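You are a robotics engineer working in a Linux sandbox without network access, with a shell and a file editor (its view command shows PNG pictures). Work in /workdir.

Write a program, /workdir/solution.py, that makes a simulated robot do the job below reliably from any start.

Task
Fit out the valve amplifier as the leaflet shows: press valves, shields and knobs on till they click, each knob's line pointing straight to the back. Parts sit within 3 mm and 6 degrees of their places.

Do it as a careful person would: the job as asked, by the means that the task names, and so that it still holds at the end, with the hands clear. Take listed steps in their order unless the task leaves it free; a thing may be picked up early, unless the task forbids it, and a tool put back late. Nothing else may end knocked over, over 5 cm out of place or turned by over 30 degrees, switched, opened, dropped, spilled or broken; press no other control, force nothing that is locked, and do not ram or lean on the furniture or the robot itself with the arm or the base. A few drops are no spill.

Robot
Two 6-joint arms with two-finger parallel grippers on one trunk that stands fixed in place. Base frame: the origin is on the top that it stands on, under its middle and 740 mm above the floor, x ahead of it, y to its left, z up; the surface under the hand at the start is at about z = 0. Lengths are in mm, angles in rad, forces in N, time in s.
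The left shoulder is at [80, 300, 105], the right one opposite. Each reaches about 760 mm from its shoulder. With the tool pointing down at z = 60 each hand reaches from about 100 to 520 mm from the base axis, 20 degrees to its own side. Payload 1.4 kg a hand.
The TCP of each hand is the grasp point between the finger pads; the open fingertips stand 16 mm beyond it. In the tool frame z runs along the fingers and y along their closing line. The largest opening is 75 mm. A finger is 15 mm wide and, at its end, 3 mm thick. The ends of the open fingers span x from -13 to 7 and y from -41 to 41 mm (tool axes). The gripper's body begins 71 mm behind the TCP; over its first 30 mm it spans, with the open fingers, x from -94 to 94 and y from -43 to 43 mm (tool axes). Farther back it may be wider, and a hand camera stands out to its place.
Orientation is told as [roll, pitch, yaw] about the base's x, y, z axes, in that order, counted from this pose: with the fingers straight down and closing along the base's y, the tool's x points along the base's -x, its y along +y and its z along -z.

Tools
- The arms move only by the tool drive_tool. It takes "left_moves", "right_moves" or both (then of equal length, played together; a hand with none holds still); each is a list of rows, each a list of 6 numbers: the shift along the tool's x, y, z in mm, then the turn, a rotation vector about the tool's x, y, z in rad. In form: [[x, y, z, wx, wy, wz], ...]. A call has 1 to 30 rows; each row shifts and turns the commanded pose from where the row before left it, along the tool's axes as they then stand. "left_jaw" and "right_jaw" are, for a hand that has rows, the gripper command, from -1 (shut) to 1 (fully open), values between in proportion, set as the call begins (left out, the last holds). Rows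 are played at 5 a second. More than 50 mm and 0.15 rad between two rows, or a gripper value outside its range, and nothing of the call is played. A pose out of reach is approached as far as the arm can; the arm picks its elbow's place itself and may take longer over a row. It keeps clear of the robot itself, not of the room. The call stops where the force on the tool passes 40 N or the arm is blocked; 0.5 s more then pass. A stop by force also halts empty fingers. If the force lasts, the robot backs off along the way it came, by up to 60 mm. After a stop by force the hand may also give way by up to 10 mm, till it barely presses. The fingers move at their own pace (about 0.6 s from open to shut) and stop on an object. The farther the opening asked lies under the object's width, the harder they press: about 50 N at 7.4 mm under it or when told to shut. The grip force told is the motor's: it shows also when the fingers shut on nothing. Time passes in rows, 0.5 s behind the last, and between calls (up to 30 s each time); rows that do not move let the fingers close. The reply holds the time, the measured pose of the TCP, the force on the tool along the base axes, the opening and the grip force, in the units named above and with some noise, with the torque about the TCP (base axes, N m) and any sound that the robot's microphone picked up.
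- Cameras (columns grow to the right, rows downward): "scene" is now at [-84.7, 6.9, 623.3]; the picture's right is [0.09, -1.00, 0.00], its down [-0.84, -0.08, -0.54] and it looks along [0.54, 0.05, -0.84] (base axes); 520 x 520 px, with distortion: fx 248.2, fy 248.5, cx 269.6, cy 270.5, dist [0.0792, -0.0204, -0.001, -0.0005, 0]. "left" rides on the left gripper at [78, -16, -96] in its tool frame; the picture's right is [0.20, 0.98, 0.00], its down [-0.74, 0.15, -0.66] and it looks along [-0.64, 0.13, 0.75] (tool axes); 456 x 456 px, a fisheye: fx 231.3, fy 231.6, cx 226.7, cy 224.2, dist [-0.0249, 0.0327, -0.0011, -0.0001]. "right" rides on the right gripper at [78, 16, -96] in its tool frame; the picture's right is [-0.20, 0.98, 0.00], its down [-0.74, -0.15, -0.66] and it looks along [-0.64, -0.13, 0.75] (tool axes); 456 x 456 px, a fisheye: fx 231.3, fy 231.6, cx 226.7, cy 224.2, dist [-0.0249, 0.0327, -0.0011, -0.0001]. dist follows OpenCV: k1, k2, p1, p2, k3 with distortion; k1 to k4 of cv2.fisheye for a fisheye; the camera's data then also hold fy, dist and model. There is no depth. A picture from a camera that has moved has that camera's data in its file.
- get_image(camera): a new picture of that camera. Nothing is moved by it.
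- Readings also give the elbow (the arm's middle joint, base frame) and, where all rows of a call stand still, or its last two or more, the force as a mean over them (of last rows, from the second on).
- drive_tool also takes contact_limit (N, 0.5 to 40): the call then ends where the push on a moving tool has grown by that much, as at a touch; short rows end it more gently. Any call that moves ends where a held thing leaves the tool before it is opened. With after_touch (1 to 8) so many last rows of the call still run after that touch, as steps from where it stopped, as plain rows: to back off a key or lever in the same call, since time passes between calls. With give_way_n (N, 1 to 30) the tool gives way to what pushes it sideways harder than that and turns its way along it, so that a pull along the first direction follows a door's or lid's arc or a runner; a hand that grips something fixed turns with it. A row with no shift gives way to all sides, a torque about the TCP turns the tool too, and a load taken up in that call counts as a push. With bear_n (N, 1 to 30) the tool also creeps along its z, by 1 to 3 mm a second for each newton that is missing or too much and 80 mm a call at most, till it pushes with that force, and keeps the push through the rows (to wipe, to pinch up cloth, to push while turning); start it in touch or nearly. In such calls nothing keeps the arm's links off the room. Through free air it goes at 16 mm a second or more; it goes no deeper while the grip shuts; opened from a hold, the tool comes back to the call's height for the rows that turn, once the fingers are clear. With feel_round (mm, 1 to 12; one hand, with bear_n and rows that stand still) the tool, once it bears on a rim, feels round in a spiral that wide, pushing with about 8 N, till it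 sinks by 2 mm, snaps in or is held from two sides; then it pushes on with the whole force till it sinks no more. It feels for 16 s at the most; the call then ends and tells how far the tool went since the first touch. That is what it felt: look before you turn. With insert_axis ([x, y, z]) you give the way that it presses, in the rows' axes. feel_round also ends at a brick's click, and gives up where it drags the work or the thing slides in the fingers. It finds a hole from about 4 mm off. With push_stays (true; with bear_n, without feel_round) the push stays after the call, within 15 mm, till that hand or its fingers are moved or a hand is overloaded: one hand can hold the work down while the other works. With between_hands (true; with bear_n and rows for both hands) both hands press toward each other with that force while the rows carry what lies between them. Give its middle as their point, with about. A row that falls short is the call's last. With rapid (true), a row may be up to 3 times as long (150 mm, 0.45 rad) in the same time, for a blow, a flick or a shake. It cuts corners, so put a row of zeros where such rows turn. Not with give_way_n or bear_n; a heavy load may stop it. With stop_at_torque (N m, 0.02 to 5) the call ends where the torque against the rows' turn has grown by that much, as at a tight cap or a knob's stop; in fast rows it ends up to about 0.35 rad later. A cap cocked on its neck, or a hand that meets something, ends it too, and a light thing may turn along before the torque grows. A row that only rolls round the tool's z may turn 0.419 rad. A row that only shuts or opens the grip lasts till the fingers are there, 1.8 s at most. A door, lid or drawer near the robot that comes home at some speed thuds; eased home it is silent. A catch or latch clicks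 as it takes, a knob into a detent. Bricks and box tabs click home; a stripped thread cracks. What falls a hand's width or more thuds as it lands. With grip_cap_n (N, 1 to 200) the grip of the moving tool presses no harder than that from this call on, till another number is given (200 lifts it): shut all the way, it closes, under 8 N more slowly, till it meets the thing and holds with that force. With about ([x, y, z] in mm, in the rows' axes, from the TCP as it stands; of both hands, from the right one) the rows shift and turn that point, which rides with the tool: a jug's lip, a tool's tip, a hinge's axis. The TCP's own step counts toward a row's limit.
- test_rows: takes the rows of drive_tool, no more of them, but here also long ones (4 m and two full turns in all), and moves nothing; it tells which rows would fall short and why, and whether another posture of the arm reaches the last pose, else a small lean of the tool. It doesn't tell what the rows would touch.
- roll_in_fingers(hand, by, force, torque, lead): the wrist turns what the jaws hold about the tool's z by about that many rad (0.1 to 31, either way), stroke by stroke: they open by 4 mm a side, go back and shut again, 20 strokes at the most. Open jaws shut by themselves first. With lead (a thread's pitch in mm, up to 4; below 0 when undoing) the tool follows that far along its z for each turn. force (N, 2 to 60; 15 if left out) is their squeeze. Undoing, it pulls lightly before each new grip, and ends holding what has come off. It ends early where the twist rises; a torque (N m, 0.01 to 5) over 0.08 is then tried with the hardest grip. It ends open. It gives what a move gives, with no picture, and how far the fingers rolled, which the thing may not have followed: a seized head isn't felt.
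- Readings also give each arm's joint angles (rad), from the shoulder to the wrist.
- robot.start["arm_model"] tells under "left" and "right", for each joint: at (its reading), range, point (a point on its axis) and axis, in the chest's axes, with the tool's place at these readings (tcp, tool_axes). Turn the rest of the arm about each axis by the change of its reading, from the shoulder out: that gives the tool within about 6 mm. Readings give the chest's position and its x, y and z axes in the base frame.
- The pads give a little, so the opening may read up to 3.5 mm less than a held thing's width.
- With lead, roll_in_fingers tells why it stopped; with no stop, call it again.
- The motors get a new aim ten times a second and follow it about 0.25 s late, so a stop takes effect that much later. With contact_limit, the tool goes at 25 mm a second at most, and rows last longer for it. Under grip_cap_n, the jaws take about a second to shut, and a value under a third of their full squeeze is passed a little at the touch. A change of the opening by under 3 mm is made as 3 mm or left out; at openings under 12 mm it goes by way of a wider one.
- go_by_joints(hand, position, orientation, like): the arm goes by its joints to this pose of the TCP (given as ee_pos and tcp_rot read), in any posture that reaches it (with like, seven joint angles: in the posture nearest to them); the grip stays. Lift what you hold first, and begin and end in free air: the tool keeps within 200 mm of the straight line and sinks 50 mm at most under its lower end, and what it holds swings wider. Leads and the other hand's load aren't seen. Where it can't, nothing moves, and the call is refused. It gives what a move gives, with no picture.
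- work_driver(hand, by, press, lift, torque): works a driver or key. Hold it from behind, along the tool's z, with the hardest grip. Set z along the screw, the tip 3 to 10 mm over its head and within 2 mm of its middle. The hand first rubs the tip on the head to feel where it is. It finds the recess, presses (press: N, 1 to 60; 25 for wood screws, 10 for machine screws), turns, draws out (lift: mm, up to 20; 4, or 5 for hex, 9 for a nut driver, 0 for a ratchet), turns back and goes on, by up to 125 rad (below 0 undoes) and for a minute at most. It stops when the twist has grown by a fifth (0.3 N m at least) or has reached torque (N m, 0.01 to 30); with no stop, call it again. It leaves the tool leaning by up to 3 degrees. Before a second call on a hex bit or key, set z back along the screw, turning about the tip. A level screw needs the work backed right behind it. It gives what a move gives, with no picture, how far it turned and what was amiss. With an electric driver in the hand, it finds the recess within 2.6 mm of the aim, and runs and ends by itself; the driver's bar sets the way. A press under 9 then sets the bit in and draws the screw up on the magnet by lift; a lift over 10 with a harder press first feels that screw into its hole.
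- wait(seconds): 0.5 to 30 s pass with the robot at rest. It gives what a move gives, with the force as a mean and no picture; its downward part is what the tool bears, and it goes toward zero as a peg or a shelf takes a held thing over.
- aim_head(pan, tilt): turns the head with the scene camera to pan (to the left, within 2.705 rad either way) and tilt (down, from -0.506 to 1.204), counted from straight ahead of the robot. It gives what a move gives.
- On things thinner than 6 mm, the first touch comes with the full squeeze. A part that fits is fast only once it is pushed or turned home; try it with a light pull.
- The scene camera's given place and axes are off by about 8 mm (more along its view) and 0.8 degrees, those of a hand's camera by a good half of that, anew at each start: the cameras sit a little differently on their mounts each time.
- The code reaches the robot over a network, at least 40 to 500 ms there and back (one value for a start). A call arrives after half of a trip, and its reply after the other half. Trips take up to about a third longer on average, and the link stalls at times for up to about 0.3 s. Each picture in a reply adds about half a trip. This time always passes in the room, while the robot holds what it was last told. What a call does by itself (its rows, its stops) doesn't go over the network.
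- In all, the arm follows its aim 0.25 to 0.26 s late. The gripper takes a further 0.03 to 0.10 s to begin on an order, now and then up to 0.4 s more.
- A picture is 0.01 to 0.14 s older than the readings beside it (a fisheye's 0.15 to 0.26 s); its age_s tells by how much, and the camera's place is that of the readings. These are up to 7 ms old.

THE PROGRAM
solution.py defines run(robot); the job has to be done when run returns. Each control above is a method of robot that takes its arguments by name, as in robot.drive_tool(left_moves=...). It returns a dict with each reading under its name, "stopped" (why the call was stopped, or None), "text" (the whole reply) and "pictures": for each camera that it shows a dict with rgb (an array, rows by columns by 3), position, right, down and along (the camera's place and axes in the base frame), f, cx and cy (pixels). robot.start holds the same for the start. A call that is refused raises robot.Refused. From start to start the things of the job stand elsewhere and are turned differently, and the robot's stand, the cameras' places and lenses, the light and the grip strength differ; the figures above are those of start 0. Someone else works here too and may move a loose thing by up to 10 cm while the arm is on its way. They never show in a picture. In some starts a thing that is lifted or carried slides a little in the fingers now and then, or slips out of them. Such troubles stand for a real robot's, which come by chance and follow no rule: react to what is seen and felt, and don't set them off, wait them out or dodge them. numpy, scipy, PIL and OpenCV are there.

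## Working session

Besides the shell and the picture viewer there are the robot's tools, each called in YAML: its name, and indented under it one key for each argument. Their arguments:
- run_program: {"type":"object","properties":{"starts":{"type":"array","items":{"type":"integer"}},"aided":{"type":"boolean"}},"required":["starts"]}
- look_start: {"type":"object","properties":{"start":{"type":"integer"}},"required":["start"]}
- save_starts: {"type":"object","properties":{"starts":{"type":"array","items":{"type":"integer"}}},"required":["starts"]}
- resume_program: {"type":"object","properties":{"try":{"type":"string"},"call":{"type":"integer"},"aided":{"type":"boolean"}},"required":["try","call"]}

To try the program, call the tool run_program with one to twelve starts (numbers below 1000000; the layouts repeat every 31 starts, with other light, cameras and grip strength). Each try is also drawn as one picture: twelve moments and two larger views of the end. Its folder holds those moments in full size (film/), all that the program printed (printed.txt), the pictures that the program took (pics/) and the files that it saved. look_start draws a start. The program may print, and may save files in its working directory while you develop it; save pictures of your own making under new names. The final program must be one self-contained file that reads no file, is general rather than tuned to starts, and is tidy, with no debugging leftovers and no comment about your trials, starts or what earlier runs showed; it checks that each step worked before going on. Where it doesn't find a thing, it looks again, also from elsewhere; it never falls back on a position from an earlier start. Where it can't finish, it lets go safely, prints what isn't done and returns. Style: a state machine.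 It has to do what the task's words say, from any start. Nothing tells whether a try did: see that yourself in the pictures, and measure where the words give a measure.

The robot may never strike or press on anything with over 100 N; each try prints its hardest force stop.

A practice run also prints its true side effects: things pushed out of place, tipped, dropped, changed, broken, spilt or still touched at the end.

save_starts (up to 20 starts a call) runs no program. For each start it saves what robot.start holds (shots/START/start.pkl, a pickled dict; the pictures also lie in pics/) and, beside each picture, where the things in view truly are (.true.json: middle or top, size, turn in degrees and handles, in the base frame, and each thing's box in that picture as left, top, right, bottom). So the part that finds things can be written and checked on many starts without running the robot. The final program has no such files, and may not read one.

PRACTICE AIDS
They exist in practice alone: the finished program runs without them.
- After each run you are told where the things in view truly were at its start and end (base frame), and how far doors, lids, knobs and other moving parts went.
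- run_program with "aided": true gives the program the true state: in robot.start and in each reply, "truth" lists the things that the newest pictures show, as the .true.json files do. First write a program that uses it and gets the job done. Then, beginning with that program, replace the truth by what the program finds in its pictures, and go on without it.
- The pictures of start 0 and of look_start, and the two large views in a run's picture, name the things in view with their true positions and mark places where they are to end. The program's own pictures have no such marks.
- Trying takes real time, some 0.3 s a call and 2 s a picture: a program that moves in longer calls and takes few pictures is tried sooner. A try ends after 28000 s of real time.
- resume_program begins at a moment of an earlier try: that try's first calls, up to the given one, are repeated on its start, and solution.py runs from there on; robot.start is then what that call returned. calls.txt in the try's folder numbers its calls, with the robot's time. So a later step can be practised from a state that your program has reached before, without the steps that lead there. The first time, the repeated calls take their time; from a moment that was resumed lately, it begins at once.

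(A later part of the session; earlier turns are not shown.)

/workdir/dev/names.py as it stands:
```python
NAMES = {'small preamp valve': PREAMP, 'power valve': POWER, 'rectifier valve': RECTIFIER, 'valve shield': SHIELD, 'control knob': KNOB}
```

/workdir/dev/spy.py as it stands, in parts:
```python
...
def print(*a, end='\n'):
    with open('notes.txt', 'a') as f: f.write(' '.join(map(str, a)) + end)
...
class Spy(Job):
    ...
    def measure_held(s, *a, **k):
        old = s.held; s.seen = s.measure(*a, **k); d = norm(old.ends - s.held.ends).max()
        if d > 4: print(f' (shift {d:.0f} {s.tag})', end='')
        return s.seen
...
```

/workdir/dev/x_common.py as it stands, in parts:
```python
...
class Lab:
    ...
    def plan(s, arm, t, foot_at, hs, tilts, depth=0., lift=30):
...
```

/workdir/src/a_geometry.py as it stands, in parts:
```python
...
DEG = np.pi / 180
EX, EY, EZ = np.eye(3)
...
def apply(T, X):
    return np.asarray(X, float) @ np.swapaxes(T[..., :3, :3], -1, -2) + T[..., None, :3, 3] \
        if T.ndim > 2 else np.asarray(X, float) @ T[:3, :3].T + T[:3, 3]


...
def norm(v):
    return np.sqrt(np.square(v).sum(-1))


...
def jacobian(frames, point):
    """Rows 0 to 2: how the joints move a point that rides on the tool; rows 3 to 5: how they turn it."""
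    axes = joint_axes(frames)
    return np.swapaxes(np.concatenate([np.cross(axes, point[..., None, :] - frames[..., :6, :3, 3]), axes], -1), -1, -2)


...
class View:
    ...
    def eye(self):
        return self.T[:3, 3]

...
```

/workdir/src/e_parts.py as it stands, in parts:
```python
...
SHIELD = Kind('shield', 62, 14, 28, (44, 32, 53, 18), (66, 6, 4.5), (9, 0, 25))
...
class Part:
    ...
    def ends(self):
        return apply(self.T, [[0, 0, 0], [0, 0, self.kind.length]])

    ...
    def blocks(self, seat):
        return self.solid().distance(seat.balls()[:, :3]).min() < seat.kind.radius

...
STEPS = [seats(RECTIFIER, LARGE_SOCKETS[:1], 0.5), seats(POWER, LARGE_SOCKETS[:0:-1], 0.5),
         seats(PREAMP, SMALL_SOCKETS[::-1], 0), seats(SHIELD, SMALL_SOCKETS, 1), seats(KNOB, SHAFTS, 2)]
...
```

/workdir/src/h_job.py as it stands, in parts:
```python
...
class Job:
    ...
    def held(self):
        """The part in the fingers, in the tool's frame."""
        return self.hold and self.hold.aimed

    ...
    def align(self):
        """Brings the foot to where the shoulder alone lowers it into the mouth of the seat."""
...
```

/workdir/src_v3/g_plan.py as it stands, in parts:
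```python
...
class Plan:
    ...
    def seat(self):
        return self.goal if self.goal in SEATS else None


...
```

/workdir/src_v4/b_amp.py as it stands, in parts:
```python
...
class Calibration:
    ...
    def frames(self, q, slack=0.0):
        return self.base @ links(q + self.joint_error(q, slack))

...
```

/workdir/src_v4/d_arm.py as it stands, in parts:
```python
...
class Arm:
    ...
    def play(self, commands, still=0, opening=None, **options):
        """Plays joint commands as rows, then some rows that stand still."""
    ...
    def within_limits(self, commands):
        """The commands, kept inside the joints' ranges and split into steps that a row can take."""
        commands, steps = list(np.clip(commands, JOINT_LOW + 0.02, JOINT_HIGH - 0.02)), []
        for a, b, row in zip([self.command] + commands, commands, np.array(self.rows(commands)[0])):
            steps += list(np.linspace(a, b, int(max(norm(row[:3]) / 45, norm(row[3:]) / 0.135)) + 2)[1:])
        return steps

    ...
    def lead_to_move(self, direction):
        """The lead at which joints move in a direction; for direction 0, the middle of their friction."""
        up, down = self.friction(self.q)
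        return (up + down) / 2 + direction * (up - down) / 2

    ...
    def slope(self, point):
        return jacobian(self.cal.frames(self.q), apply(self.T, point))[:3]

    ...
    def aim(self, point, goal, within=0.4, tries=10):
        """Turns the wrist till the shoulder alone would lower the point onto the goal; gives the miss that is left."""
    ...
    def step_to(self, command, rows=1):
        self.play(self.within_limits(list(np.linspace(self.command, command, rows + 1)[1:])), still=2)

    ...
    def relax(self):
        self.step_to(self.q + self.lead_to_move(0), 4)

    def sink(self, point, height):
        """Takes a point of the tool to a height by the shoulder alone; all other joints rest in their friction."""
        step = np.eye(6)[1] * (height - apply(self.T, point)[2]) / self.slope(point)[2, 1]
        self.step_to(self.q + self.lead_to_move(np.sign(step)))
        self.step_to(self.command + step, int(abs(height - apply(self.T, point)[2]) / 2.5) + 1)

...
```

```bash
cd /workdir && for r in 126 127 148; do echo == $r; grep -a "shield" runs/026_start$r/notes.txt | cut -c1-1500 | head -8; done
```

```text
== 126
#180 t1298 shield [81, -307, 23] [-1.0 -1.0 -0.0] t90/89 r16@-45 rest0 toRest PUT [-0.3 0.7 0.5] t0/0
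#191 t1379 shield [58, -187, 14] [-1.0 0.7 -0.0] t90/90 r86@-180 rest90 toRest PUT [3.2 3.5 -1.7] t90/90
#200 t1435 shield [52, -369, 23] [0.7 -1.9 -0.0] t90/90 r32@82 rest90 toRest PUT [-9.0 -1.7 -0.8] t90/90
#208 t1484 shield [133, -173, 31] [-0.3 0.5 0.0] t0/0 r8@15 seat | al [0.3 0.3 1.0] t1/2 f(-0.2,-0.1,7.0) f(1.4,0.8,6.6) f(-0.9,0.6,7.2) f(-0.2,-1.3,7.0) f(1.2,1.2,6.5) f(-1.4,-0.4,7.1) f(1.9,-0.5,6.3) f(0.0,1.6,6.9) f(-1.2,-1.4,7.0) f(1.9,0.6,6.3) f(-1.4,0.6,6.9) f(1.8,-2.1,7.0) f(0.7,1.4,6.6) f(-1.0,-0.9,7.1) f(2.5,-0.8,6.2) f(-1.1,1.1,7.0) RETRY | al [-0.0 -0.6 1.1] t1/2 f(1.1,0.9,6.9) f(0.7,-1.3,6.6) f(-0.8,0.7,7.0) f(0.7,-0.9,1.8) SNAP 19 => [0.0 0.0 0.0] t0/0
#231 t1874 shield [167, -24, 14] [0.0 -1.6 -0.0] t90/90 r23@52 seat (shift 5 line_up) | al [0.2 0.8 1.2] t2/3 f(0.9,0.0,2.4) SNAP 19 => [0.0 0.0 0.0] t0/0
#254 t2022 shield [138, -354, 14] [1.1 -0.9 -0.0] t90/90 r29@90 rest90 toRest PUT [0.7 -0.6 0.2] t90/90
#265 t2088 shield [149, -253, 14] [0.3 -0.6 -0.0] t90/90 r22@60 seat | al [0.6 -0.7 1.9] t2/3 f(3.6,-0.7,7.0) f(4.4,-0.5,6.7) f(2.0,-1.6,2.8) SNAP 19 => [0.0 0.0 0.0] t0/0
== 127
#160 t980 shield [72, -289, 23] [-0.9 -0.4 0.0] t90/89 r18@-45 rest0Setback in pick: the shield is not where it was
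#167 t1029 shield [70, -206, 23] [1.3 -0.7 -0.0] t90/90 r26@68 seat | al [1.3 0.6 1.4] t0/3 f(1.4,-0.2,7.1) f(2.5,1.4,6.1) f(0.6,1.5,6.9) f(0.8,-1.1,6.8) f(1.0,1.5,7.2) f(-0.8,0.6,7.1) f(1.3,-1.0,6.8) f(0.6,1.2,7.4) f(-0.1,-0.3,6.9) f(2.2,0.4,2.6) SNAP 19 => [0.0 0.0 0.0] t0/0
#188 t1242 shield [86, -379, 21] [2.0 -0.6 -1.2] t107/106 r32@112 rest90 (shift 4 lift) toRest PUT [-6.7 3.6 -1.4] t90/90
#197 t1289 shield [152, -323, 14] [-0.2 0.5 0.0] t90/90 r23@60 seat | al [0.7 -0.0 1.3] t1/2 f(1.5,-0.2,6.5) f(2.7,0.6,6.3) f(1.4,0.4,6.7) f(1.5,-1.3,6.7) f(2.4,0.4,6.5) f(0.4,0.6,6.7) f(3.3,0.9,6.7) f(0.3,0.8,6.8) f(0.2,-1.6,7.0) f(2.0,1.0,7.3) f(-0.3,0.3,7.6) f(0.3,-0.6,7.6) f(0.6,0.5,7.5) f(-0.1,-0.5,7.6) f(0.9,0.6,7.9) f(0.0,1.0,8.1) RETRY | al [0.6 -0.9 1.8] t2/1 f(-1.2,1.3,7.9) f(-1.0,0.9,7.2) f(-1.4,0.9,7.4) f(0.5,-1.5,2.8) SNAP 18 => [0.0 0.0 0.0] t0/0
#228 t1652 shield [71, -289, 23] [-1.6 -0.4 0.0] t90/89 r17@-45 rest0Setback in pick: the shield is not where it was
#235 t1706 shield [72, -290, 23] [-0.8 -1.3 0.0] t90/89 r17@-45 rest0 toRest PUT [-0.4 -1.7 0.2] t0/0
#243 t1752 shield [18, -253, 40] [0.4 -1.0 -0.0] t0/0 r7@15 seat | al [-0.3 -0.3 -0.2] t2/1 f(0.3,-0.3,5.6) f(1.2,0.7,5.4) f(-0.1,0.3,5.5) f(-0.0,-1.9,5.4) f(0.9,1.2,5.4) f(-0.6,-0.2,5.4) f(1.7,-1.6,5.8) f(-0.4,0.4,5.2) f(-0.3,-1.9,5.1) f(2.0,1.3,5.9) f(-1.4,0.1,5.1) f(1.7,-2.1,5.5) f(1.4,1.5,5.7) f(-0.6,-0.7,5.4) f(2.6,-1.1,5.5) f(-0.5,1.4,5.4) RETRY | al [0.3 -0.3 0.6] t2/1 f(0.2,0.7,5.9) f(1.3,0.5,6.1) f(-0.4,0.7,6.0) f(-0.3,-0.9,5.8) f(1.6,1.4,6.0) f(-0.2,-0.6,6.2) f(1.1,-0.5,5.9) f(0.6,1.6,6.2) f(-0.4,-1.3,6.0) f(2.4,1.4,5.8) f(-0.6,0.7,6.0) f(1.6,-3.0,6.3) f(1.4,1.4,6.3) f(-0.8,-0.5,6.3) f(2.9,-0.2,5.8) f(-0.6,1.1,6.3) RETRY | al [-0.2 -0.2 0.6] t0/1 f(0.7,0.6,6.5) f(1.0,0.5,6.2) f(-0.5,0.6,6.4) f(-0.2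,-2.0,6.2) f(1.2,1.0,6.1) f(-1.4,-0.4,6.5) f(1.9,-0.5,6.2) f(-0.7,1.0,6.4) f(-0.9,-2.0,6.6) f(1.4,-0.2,5.8) f(-1.7,0.5,6.8) f(1.2,-2.4,6.6) f(0.2,0.5,6.2) f(-1.8,-1.6,7.1) f(2.2,-1.4,6.4) f(-1.0,1.4,6.6)Setback in retry: the shield does not find its way in
#263 t2360 shield [0, -53, 93] [0.1 -0.8 0.8] t3/3 l9@15 seat | al [-0.8 -0.0 2.5] t1/1 f(0.3,-0.6,7.3) f(1.2,-0.2,7.4) f(-1.6,1.6,7.4) f(0.3,-1.2,7.0) f(1.0,1.2,7.5) f(-1.5,-0.1,7.5) f(1.3,-0.9,7.3) f(-0.8,2.1,7.6) f(-0.9,-1.6,7.5) f(2.2,0.7,7.4) f(-2.0,0.4,7.7) f(0.7,-1.7,7.1) f(1.2,2.1,7.8) f(-1.8,-1.1,7.8) f(2.1,-0.6,7.4) f(-1.2,2.0,7.8) RETRY | al [0.2 -0.1 1.8] t0/1 f(0.6,0.2,2.8) f(1.4,0.1,7.1) f(-0.3,0.3,7.2) f(-1.0,-0.2,7.2) f(1.6,1.6,7.3) f(-1.0,-0.7,7.6) f(1.7,-1.0,6.8) f(-0.4,1.7,7.6) f(-0.9,-1.8,7.5) f(1.9,0.5,7.0) f(-1.6,0.2,7.8) f(0.3,-1.9,7.2) f(0.9,2.1,7.9) f(-1.8,-1.6,7.9) f(1.8,-0.4,6.1) f(-0.9,1.3,8.0) RETRY | al [0.2 -0.1 1.3] t1/2 f(0.4,-0.3,7.2) f(1.1,0.0,6.9) f(-0.8,0.9,7.4) f(0.1,-1.5,7.2) f(1.4,0.9,2.5) SNAP 19 => [0.0 0.0 0.0] t0/0
== 148
#173 t1264 shield [66, -216, 23] [-1.0 -1.5 -0.0] t90/89 r21@-52 rest0 toRest PUT [-2.5 1.5 0.4] t0/0
#182 t1332 shield [67, -319, 23] [-0.5 -0.1 -0.0] t90/90 r22@-45 rest0 toRest PUT [-0.4 -0.5 -1.1] t0/0
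#193 t1416 shield [54, -383, 23] [-0.7 -1.9 -0.0] t90/91 r15@52 seat | al [-0.2 0.9 1.6] t0/1 f(0.9,1.2,3.3) f(1.9,2.0,7.2) f(0.6,1.6,3.7) SNAP 20 => [0.0 0.0 0.0] t0/0
#211 t1569 shield [41, -310, 40] [1.0 -0.2 0.0] t0/0 r9@30 seat | al [1.5 0.1 0.4] t1/1 f(0.5,0.3,5.9) f(1.2,-0.2,5.9) f(-0.4,0.9,6.0) f(0.6,-1.1,5.4) f(1.5,1.0,5.5) f(-0.6,-0.4,5.4) f(1.7,-1.0,6.1) f(0.4,1.3,5.9) f(-0.5,-1.2,5.6) f(1.6,1.7,5.8) f(-0.8,0.5,5.7) f(1.6,-1.9,6.0) f(1.1,1.7,6.0) f(-0.4,-1.0,5.2) f(3.1,-1.1,6.1) f(-0.3,0.9,5.5) RETRY | al [1.3 -0.1 0.3] t1/1 f(0.2,-0.7,5.1) f(1.1,0.7,4.8) f(-0.7,0.1,5.1) f(-0.4,-2.1,5.1) f(1.0,0.4,5.2) f(-1.4,-0.1,5.4) f(1.9,-1.8,5.1) f(-0.4,0.5,4.8) f(-0.4,-2.0,4.9) f(2.2,0.6,4.7) f(-1.1,0.1,4.9) f(0.6,-2.4,5.1) f(0.9,1.2,4.8) f(-0.6,-0.8,5.3) f(2.3,-0.9,5.0) f(-0.6,1.1,4.8) RETRY | al [0.7 0.1 0.5] t1/1 f(0.6,-0.2,6.7) f(1.4,0.8,6.3) f(-0.4,0.5,6.6) f(-0.2,-1.8,6.8) f(1.3,1.5,6.3) f(-0.8,-0.5,6.9) f(1.7,-1.9,6.4) f(-0.5,0.1,6.8) f(-0.7,-1.3,6.4) f(2.1,0.4,6.8) f(-1.3,-0.3,6.6) f(0.9,-2.0,6.4) f(0.9,1.0,6.7) f(-1.3,-0.6,6.7) f(3.0,-1.4,6.3) f(-0.9,0.9,7.1)Setback in retry: the shield does not find its way in
#231 t2285 shield [-1, 56, 94] [0.1 -0.5 0.5] t1/1 l8@15 seat | al [-0.4 -0.4 2.4] t1/2 f(-0.5,0.9,2.9) f(1.2,-0.3,6.7) f(-0.7,0.9,7.4) f(0.4,-1.3,7.3) f(0.8,0.7,2.9) SNAP 19 => [0.0 0.0 0.0] t0/0
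#243 t2419 shield [28, -237, 40] [-0.1 -0.5 -0.0] t0/0 r8@23 seat | al [0.7 -0.7 0.1] t1/1 f(-0.2,-0.6,5.0) f(0.2,-2.3,5.5) f(-0.5,0.4,5.5) f(0.2,-1.9,4.9) f(1.3,0.4,5.4) f(-0.4,-0.6,5.1) f(2.0,-1.3,5.0) f(-0.6,1.1,5.5) f(-0.7,-0.9,5.4) f(1.0,-1.3,5.2) f(-1.1,0.0,4.9) f(1.6,-2.4,5.6) f(1.3,0.9,4.8) f(-1.0,-0.9,5.3) f(3.4,-1.6,5.2) f(-0.4,0.7,5.3) RETRY | al [0.4 -0.5 0.2] t2/2 f(-0.2,0.5,6.3) f(1.8,-0.8,2.0) SNAP 19 => [0.0 0.0 0.0] t0/0
```

```bash
cd /workdir && grep -l "feel_round" -r dev src* *.py 2>/dev/null; cat build.py; cat dev/ed.py; sed -n 88,160p src/a_geometry.py; tail -2 data/net3.log
```

```text
import glob,sys
parts=[open(f).read() for f in sorted(glob.glob('/workdir/src/[a-x]_*.py'))]
for f in sys.argv[1:]: parts.append(open(f).read())
open('/workdir/solution.py','w').write(''.join(parts))
compile(''.join(parts),'solution.py','exec')
class Ed:
    def __init__(s,f): s.f=f if '/' in f else next(iter(__import__('glob').glob(f'/workdir/src/{f}_*.py')));s.s=open(s.f).read()
    def rep(s,a,b,n=1):
        assert s.s.count(a)==n or n==0 and a in s.s,(s.f,s.s.count(a),a);s.s=s.s.replace(a,b);return s
    def between(s,a,b,new):
        i=s.s.index(a);j=s.s.index(b,i) if b else len(s.s);s.s=s.s[:i]+new+s.s[j:];return s
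    def save(s): open(s.f,'w').write(s.s)
# Joints: azimuth, shoulder, elbow, wrist pitch, wrist yaw, roll; the frame sits under the arm's base axis.

SIDE = {'left': 1.0, 'right': -1.0}
DOWN = np.diag([-1.0, 1.0, -1.0])
JOINT_AXIS = (2, 1, 1, 1, 2, 0)
JOINT_AT = np.array([[0, 0, 0], [20, 0, 105], [0, 0, 264], [245, 0, 60], [74, 0, 0], [0, 0, 0]], float)
JOINT_LOW = np.array([-2.3, -1.535, -0.95, -1.535, -1.3, -2.059])
JOINT_HIGH = np.array([2.3, 2.059, 1.483, 1.535, 1.3, 2.059])
FLANGE = pose([[0, 0, 1], [0, 1, 0], [-1, 0, 0]], [166.3, 0, -44])
LINK_MASSES = [(1, (0, 0, 189), 1.4), (2, (177, 0, 43), 0.9), (3, (74, 0, 0), 0.45), (4, (35, 0, 0), 0.35),
               (5, (76, 0, -4), 0.6)]


def links(q):
    """Frames of the six links and of the tool, for joint angles (..., 6)."""
    T, frames = np.eye(4), []
    for i in range(6):
        T = T @ pose(turn(JOINT_AXIS[i], q[..., i]), JOINT_AT[i])
        frames.append(T)
    return np.stack(frames + [T @ FLANGE], -3)


def joint_axes(frames):
    return np.stack([frames[..., i, :3, JOINT_AXIS[i]] for i in range(6)], -2)


def jacobian(frames, point):
    """Rows 0 to 2: how the joints move a point that rides on the tool; rows 3 to 5: how they turn it."""
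    axes = joint_axes(frames)
    return np.swapaxes(np.concatenate([np.cross(axes, point[..., None, :] - frames[..., :6, :3, 3]), axes], -1), -1, -2)


def gravity_torque(frames):
    axes, torque = joint_axes(frames), 0
    for link, at, mass in LINK_MASSES:
        lever = (frames[..., link, :3, :] @ [*at, 1])[..., None, :] - frames[..., :6, :3, 3]
        torque = torque + (np.arange(6) <= link) * (axes * np.cross(lever, -9.81e-3 * mass * EZ)).sum(-1)
    return torque


def solve_joints(T):
    """Joint angles for tool poses (..., 4, 4); where a pose is out of reach, the elbow is out of range."""
    upper, fore, bend = 264.0, np.hypot(245, 60), np.arctan2(60, 245)
    x, z = T[..., :3, 0], T[..., :3, 2]
    wrist = T[..., :3, 3] - 166.3 * z - 44.0 * x - 105 * EZ
    azimuth = np.arctan2(wrist[..., 1], wrist[..., 0])
    axes = turn(2, azimuth)
    out, side = axes[..., 0], axes[..., 1]
    yaw = np.arcsin(np.clip((z * side).sum(-1), -1, 1))
    pitch = np.arctan2(-z[..., 2], (z * out).sum(-1))
    normal = out * np.sin(pitch)[..., None] + EZ * np.cos(pitch)[..., None]
    roll = np.arctan2((x * np.cross(normal, z)).sum(-1), -(x * normal).sum(-1))
    reach, height = norm(wrist[..., :2]) - 20 - 74 * np.cos(pitch), wrist[..., 2] + 74 * np.sin(pitch)
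    span = np.hypot(reach, height)
    cosine = (upper ** 2 + span ** 2 - fore ** 2) / (2 * upper * span)
    shoulder = np.arctan2(reach, height) - np.arccos(np.clip(cosine, -1, 1))
    slope = np.arctan2(upper * np.cos(shoulder) - height, reach - upper * np.sin(shoulder)) + bend
    return np.stack([azimuth, shoulder, slope - shoulder, pitch - slope, yaw, roll], -1)


def joint_margin(q):
    """The room within the joints' ranges; it also ends where the wrist nears the base axis, over which the arm swings round."""
    upper, fore, hand = np.moveaxis(np.cumsum(q[..., 1:4], -1), -1, 0)
    wrist = 20 + 264 * np.sin(upper) + 245 * np.cos(fore) + 60 * np.sin(fore) + 74 * np.cos(hand)
    return np.minimum(np.minimum(q - JOINT_LOW, JOINT_HIGH - q).min(-1), (wrist - 55) / 300)


def tool_axes(heading, tilt=0.0, lean=0.0):
    """Fingers down with the camera behind, facing heading; tilt swings them forward, lean to the left."""
    heading, tilt, lean = np.broadcast_arrays(heading, tilt, lean)
    return turn(2, heading) @ turn(0, lean) @ turn(1, -tilt) @ DOWN


22091 14074.443863638662
100 11s ce 0.279 err 1.31 pooled [1.   1.5  1.13 1.65]
```

```bash
cd /workdir && cat > dev/x5.py <<'EOF'

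def lead_for(arm, q, point, force):
    return np.asarray(force) @ jacobian(arm.cal.frames(q), np.asarray(point))[:3] / 1000 * (1 / arm.STIFFNESS + arm.cal.values[6:12])
_init = Spy.__init__
def init(s, robot):
    _init(s, robot); k = int(s.rng.integers(3)); seat = STEPS[3][k]
    STEPS[:] = [[p for p in STEPS[2] if p.blocks(seat)], [seat]]
    def feel():
        s.tag = 'x'; arm, home = s.plan.arm, s.plan.seat.ends[0]
        print('\nq', arm.q.round(2).tolist())
        f = lambda: (apply(arm.T, s.held.ends[0]) - home).round(1).tolist()
        for trial in range(15):
            n, a = [(2, 3), (2, 5), (4, 5), (4, 7.5), (0.5, 3)][trial % 5]
            foot = s.held.ends[0]; shift = s.rng.normal(size=3) * [.8, .8, 0]
            arm.aim(foot, home + SHIELD.entry * EZ + shift, tries=4); arm.sink(foot, home[2] + 2)
            z0 = f(); print(f'T {n} {a}', shift[:2].round(1), z0, end=' ')
            q = arm.q; point = apply(arm.T, foot); base = q + arm.lead_to_move(-np.eye(6)[1] * np.sign(arm.slope(foot)[2, 1]))
            last = np.zeros(3); ang = s.rng.uniform(0, 6.28); got = 0
            for k in range(12):
                if f()[2] < 3.6: break
                ang += np.pi + 0.5; F = np.array([a * np.cos(ang), a * np.sin(ang), -n]); got += 1
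                try: arm.play(arm.within_limits([base + lead_for(arm, q, point, x) for x in np.linspace(last, F, 9)[1:]]), still=1)
                except Setback as e: print('SB', e); break
                last = F; print(f'{ang / DEG % 360:.0f}:', str(f()).replace(' ', ''), end=' ')
            arm.step_to(base + lead_for(arm, q, point, [0, 0, -n]), 4); z1 = f()
            print('END', z1, 'RES', n, a, got, int(z1[2] < 3.6), 'click' * s.ear.clicked, 'pop' * s.ear.popped, end=' ')
            if s.ear.clicked: break
            arm.relax(); arm.sink(foot, home[2] + 13); old = s.held; s.measure_held(True); s.align(); print(' moved', round(norm(old.ends - s.held.ends).max(), 1))
        raise Enough
    feel.__name__ = 'feel'; s.feel = feel
Spy.__init__ = init
EOF
python3 build.py dev/names.py dev/spy.py dev/x5.py
```

```text
(no output)
```

run_program:
  starts: [12,13,22,1,4,5,7,8,9,11,14,15]
  aided: true

```text
start 12: the program ran to its end; ended at 622 s after 273 calls; force stops 0; side effects: va shield is still touched; picture: runs/027_start12/film.png
truly, at the start (base frame, mm): small preamp valve middle [257.0, 407.0, 39.0], turned -90.0 degrees; small preamp valve middle [150.0, 324.0, 10.0], turned -129.0 degrees; small preamp valve middle [257.0, 283.0, 39.0], turned -90.0 degrees; valve shield middle [357.0, -152.0, 23.0], turned 52.0 degrees; valve shield middle [327.0, -245.0, 40.0], turned -90.0 degrees; valve shield middle [327.0, -307.0, 40.0], turned -90.0 degrees; power valve middle [327.0, 345.0, 53.0], turned -90.0 degrees; power valve middle [327.0, 283.0, 53.0], turned -90.0 degrees; rectifier valve middle [327.0, 407.0, 55.0], turned -90.0 degrees; control knob middle [255.0, -176.0, 18.0], turned -90.0 degrees; control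 knob middle [166.0, -283.0, 9.0], turned 35.0 degrees; control knob middle [222.0, -272.0, 18.0], turned -170.0 degrees; control knob middle [274.0, -267.0, 18.0], turned 70.0 degrees; red patch plug middle [444.0, -365.0, 7.0], turned -90.0 degrees; valve board middle [285.0, 345.0, 11.0], turned -90.0 degrees; red patch plug middle [444.0, -405.0, 7.0], turned -90.0 degrees
truly, at the end (base frame, mm): small preamp valve middle [285.0, -5.0, 84.0], turned 100.0 degrees; small preamp valve middle [150.0, 324.0, 10.0], turned -129.0 degrees; small preamp valve middle [257.0, 283.0, 39.0], turned -90.0 degrees; valve shield middle [357.0, -152.0, 23.0], turned 52.0 degrees; valve shield middle [286.0, 106.0, 88.0], turned -30.0 degrees; valve shield middle [327.0, -307.0, 40.0], turned -90.0 degrees; power valve middle [327.0, 345.0, 53.0], turned -90.0 degrees; power valve middle [327.0, 283.0, 53.0], turned -90.0 degrees; rectifier valve middle [327.0, 407.0, 55.0], turned -90.0 degrees; control knob middle [255.0, -176.0, 18.0], turned -90.0 degrees; control knob middle [166.0, -283.0, 9.0], turned 35.0 degrees; control knob middle [222.0, -272.0, 18.0], turned -170.0 degrees; control knob middle [274.0, -267.0, 18.0], turned 70.0 degrees; valve amplifier chassis middle [285.0, 50.0, 56.0], turned -90.0 degrees; valve board middle [285.0, 345.0, 11.0], turned -90.0 degrees; amplifier leaflet middle [595.0, 50.0, 133.0], turned -90.0 degrees

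start 13: the program ran to its end; ended at 576 s after 264 calls; force stops 0; side effects: va shield is still touched; picture: runs/027_start13/film.png
truly, at the start (base frame, mm): small preamp valve middle [251.0, 338.0, 39.0], turned -88.0 degrees; small preamp valve middle [253.0, 276.0, 39.0], turned -88.0 degrees; valve shield middle [327.0, -183.0, 40.0], turned -90.0 degrees; valve shield middle [327.0, -245.0, 40.0], turned -90.0 degrees; valve shield middle [327.0, -307.0, 40.0], turned -90.0 degrees; power valve middle [321.0, 340.0, 53.0], turned -88.0 degrees; power valve middle [323.0, 278.0, 53.0], turned -88.0 degrees; rectifier valve middle [319.0, 402.0, 55.0], turned -88.0 degrees; control knob middle [269.0, -192.0, 18.0], turned 75.0 degrees; control knob middle [173.0, -266.0, 9.0], turned -42.0 degrees; control knob middle [255.0, -268.0, 18.0], turned -90.0 degrees; control knob middle [255.0, -314.0, 18.0], turned -90.0 degrees; red patch plug middle [444.0, -365.0, 7.0], turned -90.0 degrees; red patch plug middle [444.0, -405.0, 7.0], turned -90.0 degrees; red patch lead middle [329.0, -385.0, 3.0]; valve board middle [279.0, 339.0, 11.0], turned -88.0 degrees
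truly, at the end (base frame, mm): small preamp valve middle [139.0, 398.0, 10.0], turned -13.0 degrees; small preamp valve middle [251.0, 338.0, 39.0], turned -88.0 degrees; small preamp valve middle [285.0, -5.0, 84.0], turned -138.0 degrees; valve shield middle [327.0, -183.0, 40.0], turned -90.0 degrees; valve shield middle [295.0, 113.0, 93.0], turned -31.0 degrees; valve shield middle [327.0, -307.0, 40.0], turned -90.0 degrees; power valve middle [321.0, 340.0, 53.0], turned -88.0 degrees; power valve middle [323.0, 278.0, 53.0], turned -88.0 degrees; rectifier valve middle [319.0, 402.0, 55.0], turned -88.0 degrees; control knob middle [269.0, -192.0, 18.0], turned 75.0 degrees; control knob middle [173.0, -266.0, 9.0], turned -42.0 degrees; control knob middle [255.0, -268.0, 18.0], turned -90.0 degrees; control knob middle [255.0, -314.0, 18.0], turned -90.0 degrees; valve amplifier chassis middle [285.0, 50.0, 56.0], turned -90.0 degrees; valve board middle [279.0, 339.0, 11.0], turned -88.0 degrees; amplifier leaflet middle [595.0, 50.0, 133.0], turned -90.0 degrees

start 22: the program ran to its end; ended at 523 s after 245 calls; force stops 0; side effects: va shield is still touched; picture: runs/027_start22/film.png
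truly, at the start (base frame, mm): small preamp valve middle [261.0, 403.0, 39.0], turned -93.0 degrees; small preamp valve middle [258.0, 341.0, 39.0], turned -93.0 degrees; small preamp valve middle [255.0, 279.0, 39.0], turned -93.0 degrees; valve shield middle [327.0, -183.0, 40.0], turned -90.0 degrees; valve shield middle [327.0, -245.0, 40.0], turned -90.0 degrees; valve shield middle [327.0, -307.0, 40.0], turned -90.0 degrees; power valve middle [328.0, 338.0, 53.0], turned -93.0 degrees; power valve middle [325.0, 276.0, 53.0], turned -93.0 degrees; rectifier valve middle [331.0, 400.0, 55.0], turned -93.0 degrees; control knob middle [255.0, -176.0, 18.0], turned -90.0 degrees; control knob middle [255.0, -222.0, 18.0], turned -90.0 degrees; control knob middle [195.0, -273.0, 14.0], turned -31.0 degrees; control knob middle [255.0, -314.0, 18.0], turned -90.0 degrees; red patch plug middle [444.0, -365.0, 7.0], turned -90.0 degrees; valve board middle [286.0, 340.0, 11.0], turned -93.0 degrees; red patch plug middle [444.0, -405.0, 7.0], turned -90.0 degrees
truly, at the end (base frame, mm): small preamp valve middle [285.0, -5.0, 84.0], turned 128.0 degrees; small preamp valve middle [258.0, 341.0, 39.0], turned -93.0 degrees; small preamp valve middle [255.0, 279.0, 39.0], turned -92.0 degrees; valve shield middle [285.0, 105.0, 88.0], turned -30.0 degrees; valve shield middle [327.0, -245.0, 40.0], turned -90.0 degrees; valve shield middle [327.0, -307.0, 40.0], turned -90.0 degrees; power valve middle [328.0, 338.0, 53.0], turned -93.0 degrees; power valve middle [325.0, 276.0, 53.0], turned -93.0 degrees; rectifier valve middle [331.0, 400.0, 55.0], turned -93.0 degrees; control knob middle [255.0, -176.0, 18.0], turned -90.0 degrees; control knob middle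 [255.0, -222.0, 18.0], turned -90.0 degrees; control knob middle [195.0, -273.0, 14.0], turned -31.0 degrees; control knob middle [255.0, -314.0, 18.0], turned -90.0 degrees; valve amplifier chassis middle [285.0, 50.0, 56.0], turned -90.0 degrees; valve board middle [285.0, 340.0, 11.0], turned -92.0 degrees; amplifier leaflet middle [587.0, 41.0, 133.0], turned -90.0 degrees

start 1: the program ran to its end; ended at 781 s after 419 calls; force stops 0; side effects: va shield is still touched; picture: runs/027_start1/film.png
truly, at the start (base frame, mm): small preamp valve middle [176.0, 492.0, 10.0], turned -69.0 degrees; small preamp valve middle [194.0, 372.0, 16.0], turned 179.0 degrees; small preamp valve middle [257.0, 283.0, 39.0], turned -90.0 degrees; valve shield middle [308.0, -168.0, 23.0], turned 128.0 degrees; valve shield middle [327.0, -245.0, 40.0], turned -90.0 degrees; valve shield middle [424.0, -330.0, 14.0], turned 140.0 degrees; power valve middle [327.0, 345.0, 53.0], turned -90.0 degrees; power valve middle [327.0, 283.0, 53.0], turned -90.0 degrees; rectifier valve middle [327.0, 407.0, 55.0], turned -90.0 degrees; control knob middle [249.0, -208.0, 18.0], turned 77.0 degrees; control knob middle [168.0, -281.0, 9.0], turned 158.0 degrees; control knob middle [244.0, -272.0, 18.0], turned -94.0 degrees; control knob middle [255.0, -314.0, 18.0], turned -90.0 degrees; red patch plug middle [444.0, -365.0, 7.0], turned -90.0 degrees; valve board middle [285.0, 345.0, 11.0], turned -90.0 degrees; red patch plug middle [444.0, -405.0, 7.0], turned -90.0 degrees
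truly, at the end (base frame, mm): small preamp valve middle [287.0, 50.0, 85.0], turned 153.0 degrees; small preamp valve middle [285.0, -5.0, 84.0], turned -150.0 degrees; valve shield middle [308.0, -168.0, 23.0], turned 129.0 degrees; valve shield middle [286.0, 105.0, 88.0], turned -30.0 degrees; power valve middle [327.0, 345.0, 53.0], turned -90.0 degrees; power valve middle [327.0, 283.0, 53.0], turned -90.0 degrees; rectifier valve middle [327.0, 407.0, 55.0], turned -90.0 degrees; control knob middle [249.0, -208.0, 18.0], turned 77.0 degrees; control knob middle [168.0, -281.0, 9.0], turned 158.0 degrees; control knob middle [244.0, -272.0, 18.0], turned -94.0 degrees; valve amplifier chassis middle [285.0, 50.0, 56.0], turned -90.0 degrees; valve board middle [285.0, 345.0, 11.0], turned -90.0 degrees; amplifier leaflet middle [595.0, 50.0, 133.0], turned -90.0 degrees; knob board middle [285.0, -245.0, 5.0], turned -90.0 degrees

start 4: the program ran to its end; ended at 515 s after 258 calls; force stops 0; side effects: va shield is still touched; picture: runs/027_start4/film.png
truly, at the start (base frame, mm): small preamp valve middle [250.0, 304.0, 39.0], turned -91.0 degrees; small preamp valve middle [248.0, 242.0, 39.0], turned -91.0 degrees; small preamp valve middle [210.0, 329.0, 19.0], turned 40.0 degrees; valve shield middle [312.0, -273.0, 23.0], turned -171.0 degrees; valve shield middle [440.0, -351.0, 14.0], turned -170.0 degrees; valve shield middle [327.0, -407.0, 40.0], turned -90.0 degrees; power valve middle [318.0, 241.0, 53.0], turned -91.0 degrees; power valve middle [316.0, 179.0, 53.0], turned -91.0 degrees; rectifier valve middle [319.0, 303.0, 55.0], turned -91.0 degrees; control knob middle [255.0, -276.0, 18.0], turned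 -90.0 degrees; control knob middle [255.0, -322.0, 18.0], turned -90.0 degrees; control knob middle [309.0, -321.0, 18.0], turned -101.0 degrees; control knob middle [197.0, -399.0, 15.0], turned 61.0 degrees; knob board middle [285.0, -345.0, 5.0], turned -90.0 degrees; valve board middle [276.0, 242.0, 11.0], turned -91.0 degrees; red patch plug middle [444.0, -465.0, 7.0], turned -90.0 degrees
truly, at the end (base frame, mm): small preamp valve middle [285.0, -105.0, 84.0], turned 128.0 degrees; small preamp valve middle [248.0, 242.0, 39.0], turned -91.0 degrees; small preamp valve middle [210.0, 329.0, 19.0], turned 40.0 degrees; valve shield middle [313.0, -280.0, 23.0], turned -83.0 degrees; valve shield middle [440.0, -351.0, 14.0], turned -170.0 degrees; valve shield middle [291.0, 9.0, 93.0], turned -40.0 degrees; power valve middle [318.0, 241.0, 53.0], turned -91.0 degrees; power valve middle [316.0, 179.0, 53.0], turned -91.0 degrees; rectifier valve middle [320.0, 303.0, 55.0], turned -91.0 degrees; control knob middle [255.0, -276.0, 18.0], turned -90.0 degrees; control knob middle [255.0, -322.0, 18.0], turned -90.0 degrees; control knob middle [309.0, -321.0, 18.0], turned -101.0 degrees; control knob middle [197.0, -399.0, 15.0], turned 61.0 degrees; valve amplifier chassis middle [285.0, -50.0, 56.0], turned -90.0 degrees; valve board middle [276.0, 242.0, 11.0], turned -91.0 degrees; amplifier leaflet middle [595.0, -50.0, 133.0], turned -90.0 degrees

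start 5: the program ran to its end; ended at 948 s after 490 calls; force stops 0; side effects: va shield is still touched; picture: runs/027_start5/film.png
truly, at the start (base frame, mm): small preamp valve middle [257.0, 307.0, 39.0], turned -90.0 degrees; small preamp valve middle [257.0, 245.0, 39.0], turned -90.0 degrees; small preamp valve middle [147.0, 256.0, 10.0], turned 0.0 degrees; valve shield middle [373.0, -300.0, 22.0], turned -3.0 degrees; valve shield middle [320.0, -329.0, 23.0], turned -40.0 degrees; valve shield middle [359.0, -407.0, 23.0], turned -37.0 degrees; power valve middle [327.0, 245.0, 53.0], turned -90.0 degrees; power valve middle [327.0, 183.0, 53.0], turned -90.0 degrees; rectifier valve middle [327.0, 307.0, 55.0], turned -90.0 degrees; control knob middle [278.0, -278.0, 18.0], turned -77.0 degrees; control knob middle [255.0, -368.0, 18.0], turned -90.0 degrees; control knob middle [255.0, -414.0, 18.0], turned -90.0 degrees; valve board middle [285.0, 245.0, 11.0], turned -90.0 degrees; knob board middle [285.0, -345.0, 5.0], turned -90.0 degrees; red patch plug middle [444.0, -465.0, 7.0], turned -90.0 degrees; red patch lead middle [329.0, -485.0, 3.0]
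truly, at the end (base frame, mm): small preamp valve middle [285.0, -105.0, 84.0], turned 120.0 degrees; small preamp valve middle [285.0, -50.0, 84.0], turned -90.0 degrees; valve shield middle [286.0, 5.0, 89.0], turned -1.0 degrees; valve shield middle [295.0, -325.0, 40.0], turned 166.0 degrees; power valve middle [327.0, 245.0, 53.0], turned -90.0 degrees; power valve middle [327.0, 183.0, 53.0], turned -90.0 degrees; rectifier valve middle [327.0, 307.0, 55.0], turned -90.0 degrees; control knob middle [282.0, -278.0, 18.0], turned -78.0 degrees; control knob middle [171.0, -377.0, 9.0], turned -80.0 degrees; control knob middle [259.0, -368.0, 18.0], turned -90.0 degrees; control knob middle [258.0, -414.0, 18.0], turned -91.0 degrees; valve amplifier chassis middle [285.0, -50.0, 56.0], turned -90.0 degrees; valve board middle [285.0, 245.0, 11.0], turned -90.0 degrees; amplifier leaflet middle [595.0, -50.0, 133.0], turned -90.0 degrees; knob board middle [289.0, -345.0, 5.0], turned -90.0 degrees

start 7: the program ran to its end; ended at 923 s after 437 calls; force stops 0; side effects: va shield is still touched; picture: runs/027_start7/film.png
truly, at the start (base frame, mm): small preamp valve middle [257.0, 245.0, 39.0], turned -90.0 degrees; small preamp valve middle [257.0, 183.0, 39.0], turned -90.0 degrees; valve shield middle [331.0, -314.0, 23.0], turned 40.0 degrees; valve shield middle [398.0, -257.0, 14.0], turned -6.0 degrees; valve shield middle [301.0, -426.0, 23.0], turned 20.0 degrees; power valve middle [327.0, 245.0, 53.0], turned -90.0 degrees; power valve middle [327.0, 183.0, 53.0], turned -90.0 degrees; rectifier valve middle [327.0, 307.0, 55.0], turned -90.0 degrees; control knob middle [255.0, -276.0, 18.0], turned -90.0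 degrees; control knob middle [241.0, -412.0, 18.0], turned -13.0 degrees; control knob middle [305.0, -379.0, 18.0], turned -80.0 degrees; valve board middle [285.0, 245.0, 11.0], turned -90.0 degrees; knob board middle [285.0, -345.0, 5.0], turned -90.0 degrees; red patch plug middle [444.0, -465.0, 7.0], turned -90.0 degrees; red patch lead middle [329.0, -485.0, 3.0]; red patch plug middle [444.0, -505.0, 7.0], turned -90.0 degrees
truly, at the end (base frame, mm): small preamp valve middle [285.0, -105.0, 84.0], turned -150.0 degrees; small preamp valve middle [285.0, -50.0, 84.0], turned 160.0 degrees; valve shield middle [394.0, -319.0, 31.0], turned 144.0 degrees; valve shield middle [287.0, 5.0, 93.0], turned -170.0 degrees; power valve middle [327.0, 245.0, 53.0], turned -90.0 degrees; power valve middle [327.0, 183.0, 53.0], turned -90.0 degrees; rectifier valve middle [327.0, 307.0, 55.0], turned -90.0 degrees; control knob middle [255.0, -276.0, 18.0], turned -90.0 degrees; valve amplifier chassis middle [285.0, -50.0, 56.0], turned -90.0 degrees; valve board middle [285.0, 245.0, 11.0], turned -90.0 degrees; amplifier leaflet middle [595.0, -50.0, 133.0], turned -90.0 degrees; knob board middle [285.0, -345.0, 5.0], turned -90.0 degrees

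start 8: the program ran to its end; ended at 586 s after 302 calls; force stops 0; side effects: va shield is still touched; picture: runs/027_start8/film.png
truly, at the start (base frame, mm): small preamp valve middle [157.0, 316.0, 10.0], turned 32.0 degrees; small preamp valve middle [257.0, 245.0, 39.0], turned -90.0 degrees; small preamp valve middle [190.0, 292.0, 15.0], turned 131.0 degrees; valve shield middle [317.0, -262.0, 23.0], turned 158.0 degrees; valve shield middle [277.0, -432.0, 23.0], turned 50.0 degrees; valve shield middle [377.0, -318.0, 21.0], turned -2.0 degrees; power valve middle [327.0, 245.0, 53.0], turned -90.0 degrees; power valve middle [327.0, 183.0, 53.0], turned -90.0 degrees; rectifier valve middle [327.0, 307.0, 55.0], turned -90.0 degrees; control knob middle [255.0, -276.0, 18.0], turned -90.0 degrees; control knob middle [308.0, -334.0, 18.0], turned 117.0 degrees; control knob middle [212.0, -382.0, 18.0], turned -109.0 degrees; valve board middle [285.0, 245.0, 11.0], turned -90.0 degrees; knob board middle [285.0, -345.0, 5.0], turned -90.0 degrees; red patch plug middle [444.0, -465.0, 7.0], turned -90.0 degrees; red patch lead middle [329.0, -485.0, 3.0]
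truly, at the end (base frame, mm): small preamp valve middle [157.0, 316.0, 10.0], turned 32.0 degrees; small preamp valve middle [285.0, -105.0, 84.0], turned -150.0 degrees; small preamp valve middle [189.0, 292.0, 15.0], turned 131.0 degrees; valve shield middle [285.0, 6.0, 90.0], turned -170.0 degrees; valve shield middle [462.0, -136.0, 14.0], turned 3.0 degrees; valve shield middle [377.0, -314.0, 20.0], turned 49.0 degrees; power valve middle [327.0, 245.0, 53.0], turned -90.0 degrees; power valve middle [327.0, 183.0, 53.0], turned -90.0 degrees; rectifier valve middle [327.0, 307.0, 55.0], turned -90.0 degrees; control knob middle [212.0, -382.0, 18.0], turned -109.0 degrees; valve amplifier chassis middle [285.0, -50.0, 56.0], turned -90.0 degrees; valve board middle [285.0, 245.0, 11.0], turned -90.0 degrees; amplifier leaflet middle [595.0, -50.0, 133.0], turned -90.0 degrees; knob board middle [285.0, -345.0, 5.0], turned -90.0 degrees

start 9: the program ran to its end; ended at 592 s after 305 calls; force stops 0; side effects: va shield is still touched; picture: runs/027_start9/film.png
truly, at the start (base frame, mm): small preamp valve middle [143.0, 251.0, 16.0], turned -140.0 degrees; small preamp valve middle [207.0, 195.0, 39.0], turned -90.0 degrees; small preamp valve middle [207.0, 133.0, 39.0], turned -90.0 degrees; valve shield middle [260.0, -319.0, 23.0], turned -30.0 degrees; valve shield middle [323.0, -402.0, 21.0], turned 1.0 degrees; valve shield middle [287.0, -471.0, 23.0], turned 32.0 degrees; power valve middle [277.0, 195.0, 53.0], turned -90.0 degrees; power valve middle [277.0, 133.0, 53.0], turned -90.0 degrees; rectifier valve middle [277.0, 257.0, 55.0], turned -90.0 degrees; control knob middle [199.0, -329.0, 18.0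], turned -88.0 degrees; control knob middle [221.0, -460.0, 18.0], turned -62.0 degrees; control knob middle [90.0, -468.0, 9.0], turned -135.0 degrees; valve board middle [235.0, 195.0, 11.0], turned -90.0 degrees; knob board middle [232.0, -396.0, 5.0], turned -88.0 degrees; amplifier leaflet middle [545.0, -100.0, 133.0], turned -90.0 degrees; red patch plug middle [394.0, -515.0, 7.0], turned -90.0 degrees
truly, at the end (base frame, mm): small preamp valve middle [143.0, 251.0, 16.0], turned -139.0 degrees; small preamp valve middle [235.0, -155.0, 84.0], turned -160.0 degrees; small preamp valve middle [207.0, 133.0, 39.0], turned -90.0 degrees; valve shield middle [233.0, -39.0, 93.0], turned -111.0 degrees; power valve middle [277.0, 195.0, 53.0], turned -90.0 degrees; power valve middle [277.0, 133.0, 53.0], turned -90.0 degrees; rectifier valve middle [277.0, 257.0, 55.0], turned -90.0 degrees; control knob middle [201.0, -329.0, 18.0], turned -88.0 degrees; control knob middle [222.0, -460.0, 18.0], turned -62.0 degrees; control knob middle [144.0, -417.0, 14.0], turned 11.0 degrees; valve amplifier chassis middle [235.0, -100.0, 56.0], turned -90.0 degrees; valve board middle [235.0, 195.0, 11.0], turned -90.0 degrees; amplifier leaflet middle [545.0, -100.0, 133.0], turned -90.0 degrees; knob board middle [233.0, -397.0, 5.0], turned -88.0 degrees

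start 11: the program ran to its end; ended at 1110 s after 568 calls; force stops 0; side effects: va shield is still touched; picture: runs/027_start11/film.png
truly, at the start (base frame, mm): small preamp valve middle [176.0, 425.0, 10.0], turned -173.0 degrees; small preamp valve middle [260.0, 338.0, 39.0], turned -91.0 degrees; small preamp valve middle [259.0, 276.0, 39.0], turned -91.0 degrees; valve shield middle [326.0, -156.0, 23.0], turned 128.0 degrees; valve shield middle [349.0, -254.0, 23.0], turned -116.0 degrees; valve shield middle [373.0, -310.0, 21.0], turned -57.0 degrees; power valve middle [330.0, 337.0, 53.0], turned -91.0 degrees; power valve middle [329.0, 275.0, 53.0], turned -91.0 degrees; rectifier valve middle [332.0, 399.0, 55.0], turned -91.0 degrees; control knob middle [255.0, -176.0, 18.0], turned -90.0 degrees; control knob middle [274.0, -238.0, 18.0], turned 85.0 degrees; control knob middle [179.0, -311.0, 9.0], turned 123.0 degrees; control knob middle [255.0, -314.0, 18.0], turned -90.0 degrees; red patch plug middle [444.0, -365.0, 7.0], turned -90.0 degrees; valve board middle [288.0, 338.0, 11.0], turned -91.0 degrees; red patch plug middle [444.0, -405.0, 7.0], turned -90.0 degrees
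truly, at the end (base frame, mm): small preamp valve middle [285.0, -5.0, 84.0], turned -141.0 degrees; small preamp valve middle [284.0, 49.0, 84.0], turned -61.0 degrees; valve shield middle [408.0, -286.0, 31.0], turned -98.0 degrees; valve shield middle [441.0, 256.0, 14.0], turned -166.0 degrees; valve shield middle [285.0, 105.0, 88.0], turned -37.0 degrees; power valve middle [330.0, 337.0, 53.0], turned -91.0 degrees; power valve middle [329.0, 275.0, 53.0], turned -91.0 degrees; rectifier valve middle [332.0, 399.0, 55.0], turned -91.0 degrees; control knob middle [255.0, -176.0, 18.0], turned -90.0 degrees; control knob middle [274.0, -238.0, 18.0], turned 85.0 degrees; control knob middle [255.0, -314.0, 18.0], turned -90.0 degrees; valve amplifier chassis middle [285.0, 50.0, 56.0], turned -90.0 degrees; valve board middle [288.0, 338.0, 11.0], turned -91.0 degrees; amplifier leaflet middle [595.0, 50.0, 133.0], turned -90.0 degrees; knob board middle [285.0, -245.0, 5.0], turned -90.0 degrees

start 14: the program ran to its end; ended at 803 s after 375 calls; force stops 0; side effects: va shield is still touched; picture: runs/027_start14/film.png
truly, at the start (base frame, mm): small preamp valve middle [257.0, 307.0, 39.0], turned -90.0 degrees; small preamp valve middle [257.0, 245.0, 39.0], turned -90.0 degrees; small preamp valve middle [257.0, 183.0, 39.0], turned -90.0 degrees; valve shield middle [327.0, -283.0, 40.0], turned -90.0 degrees; valve shield middle [321.0, -334.0, 23.0], turned 47.0 degrees; valve shield middle [350.0, -390.0, 23.0], turned -75.0 degrees; power valve middle [327.0, 245.0, 53.0], turned -90.0 degrees; power valve middle [327.0, 183.0, 53.0], turned -90.0 degrees; rectifier valve middle [327.0, 307.0, 55.0], turned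 -90.0 degrees; control knob middle [255.0, -276.0, 18.0], turned -90.0 degrees; control knob middle [255.0, -322.0, 18.0], turned -90.0 degrees; control knob middle [254.0, -393.0, 18.0], turned -19.0 degrees; valve board middle [285.0, 245.0, 11.0], turned -90.0 degrees; knob board middle [285.0, -345.0, 5.0], turned -90.0 degrees; red patch plug middle [444.0, -465.0, 7.0], turned -90.0 degrees; red patch lead middle [329.0, -485.0, 3.0]
truly, at the end (base frame, mm): small preamp valve middle [285.0, -105.0, 84.0], turned -160.0 degrees; small preamp valve middle [285.0, -50.0, 84.0], turned 160.0 degrees; small preamp valve middle [285.0, 6.0, 84.0], turned -170.0 degrees; valve shield middle [285.0, 5.0, 91.0], turned -51.0 degrees; valve shield middle [319.0, -332.0, 23.0], turned 136.0 degrees; power valve middle [327.0, 245.0, 53.0], turned -90.0 degrees; power valve middle [327.0, 183.0, 53.0], turned -90.0 degrees; rectifier valve middle [327.0, 307.0, 55.0], turned -90.0 degrees; control knob middle [255.0, -276.0, 18.0], turned -90.0 degrees; control knob middle [255.0, -322.0, 18.0], turned -90.0 degrees; control knob middle [254.0, -393.0, 18.0], turned -19.0 degrees; control knob middle [172.0, -380.0, 9.0], turned 166.0 degrees; valve amplifier chassis middle [285.0, -50.0, 56.0], turned -90.0 degrees; valve board middle [285.0, 245.0, 11.0], turned -90.0 degrees; amplifier leaflet middle [595.0, -50.0, 133.0], turned -90.0 degrees; knob board middle [285.0, -345.0, 5.0], turned -90.0 degrees

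start 15: the program ran to its end; ended at 789 s after 442 calls; force stops 0; side effects: va shield is still touched; picture: runs/027_start15/film.png
truly, at the start (base frame, mm): small preamp valve middle [257.0, 357.0, 39.0], turned -90.0 degrees; small preamp valve middle [257.0, 295.0, 39.0], turned -90.0 degrees; valve shield middle [412.0, -364.0, 14.0], turned -2.0 degrees; valve shield middle [354.0, -292.0, 23.0], turned -44.0 degrees; valve shield middle [327.0, -357.0, 40.0], turned -90.0 degrees; power valve middle [327.0, 295.0, 53.0], turned -90.0 degrees; power valve middle [327.0, 233.0, 53.0], turned -90.0 degrees; rectifier valve middle [327.0, 357.0, 55.0], turned -90.0 degrees; control knob middle [255.0, -226.0, 18.0], turned -90.0 degrees; control knob middle [255.0, -272.0, 18.0], turned -90.0 degrees; control knob middle [197.0, -365.0, 15.0], turned -146.0 degrees; control knob middle [303.0, -289.0, 18.0], turned 118.0 degrees; valve board middle [285.0, 295.0, 11.0], turned -90.0 degrees; knob board middle [285.0, -295.0, 5.0], turned -90.0 degrees; red patch plug middle [444.0, -415.0, 7.0], turned -90.0 degrees; red patch lead middle [329.0, -435.0, 3.0]
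truly, at the end (base frame, mm): small preamp valve middle [285.0, -55.0, 84.0], turned -170.0 degrees; small preamp valve middle [286.0, 0.0, 84.0], turned -81.0 degrees; small preamp valve middle [160.0, 358.0, 10.0], turned -43.0 degrees; valve shield middle [412.0, -364.0, 14.0], turned -2.0 degrees; valve shield middle [352.0, -295.0, 23.0], turned -132.0 degrees; valve shield middle [292.0, 64.0, 93.0], turned -30.0 degrees; power valve middle [327.0, 295.0, 53.0], turned -90.0 degrees; power valve middle [327.0, 233.0, 53.0], turned -90.0 degrees; rectifier valve middle [327.0, 357.0, 55.0], turned -90.0 degrees; control knob middle [255.0, -226.0, 18.0], turned -90.0 degrees; control knob middle [255.0, -272.0, 18.0], turned -90.0 degrees; control knob middle [197.0, -365.0, 15.0], turned -146.0 degrees; control knob middle [303.0, -289.0, 18.0], turned 118.0 degrees; valve amplifier chassis middle [285.0, 0.0, 56.0], turned -90.0 degrees; valve board middle [285.0, 295.0, 11.0], turned -90.0 degrees; amplifier leaflet middle [595.0, 0.0, 133.0], turned -90.0 degrees
```

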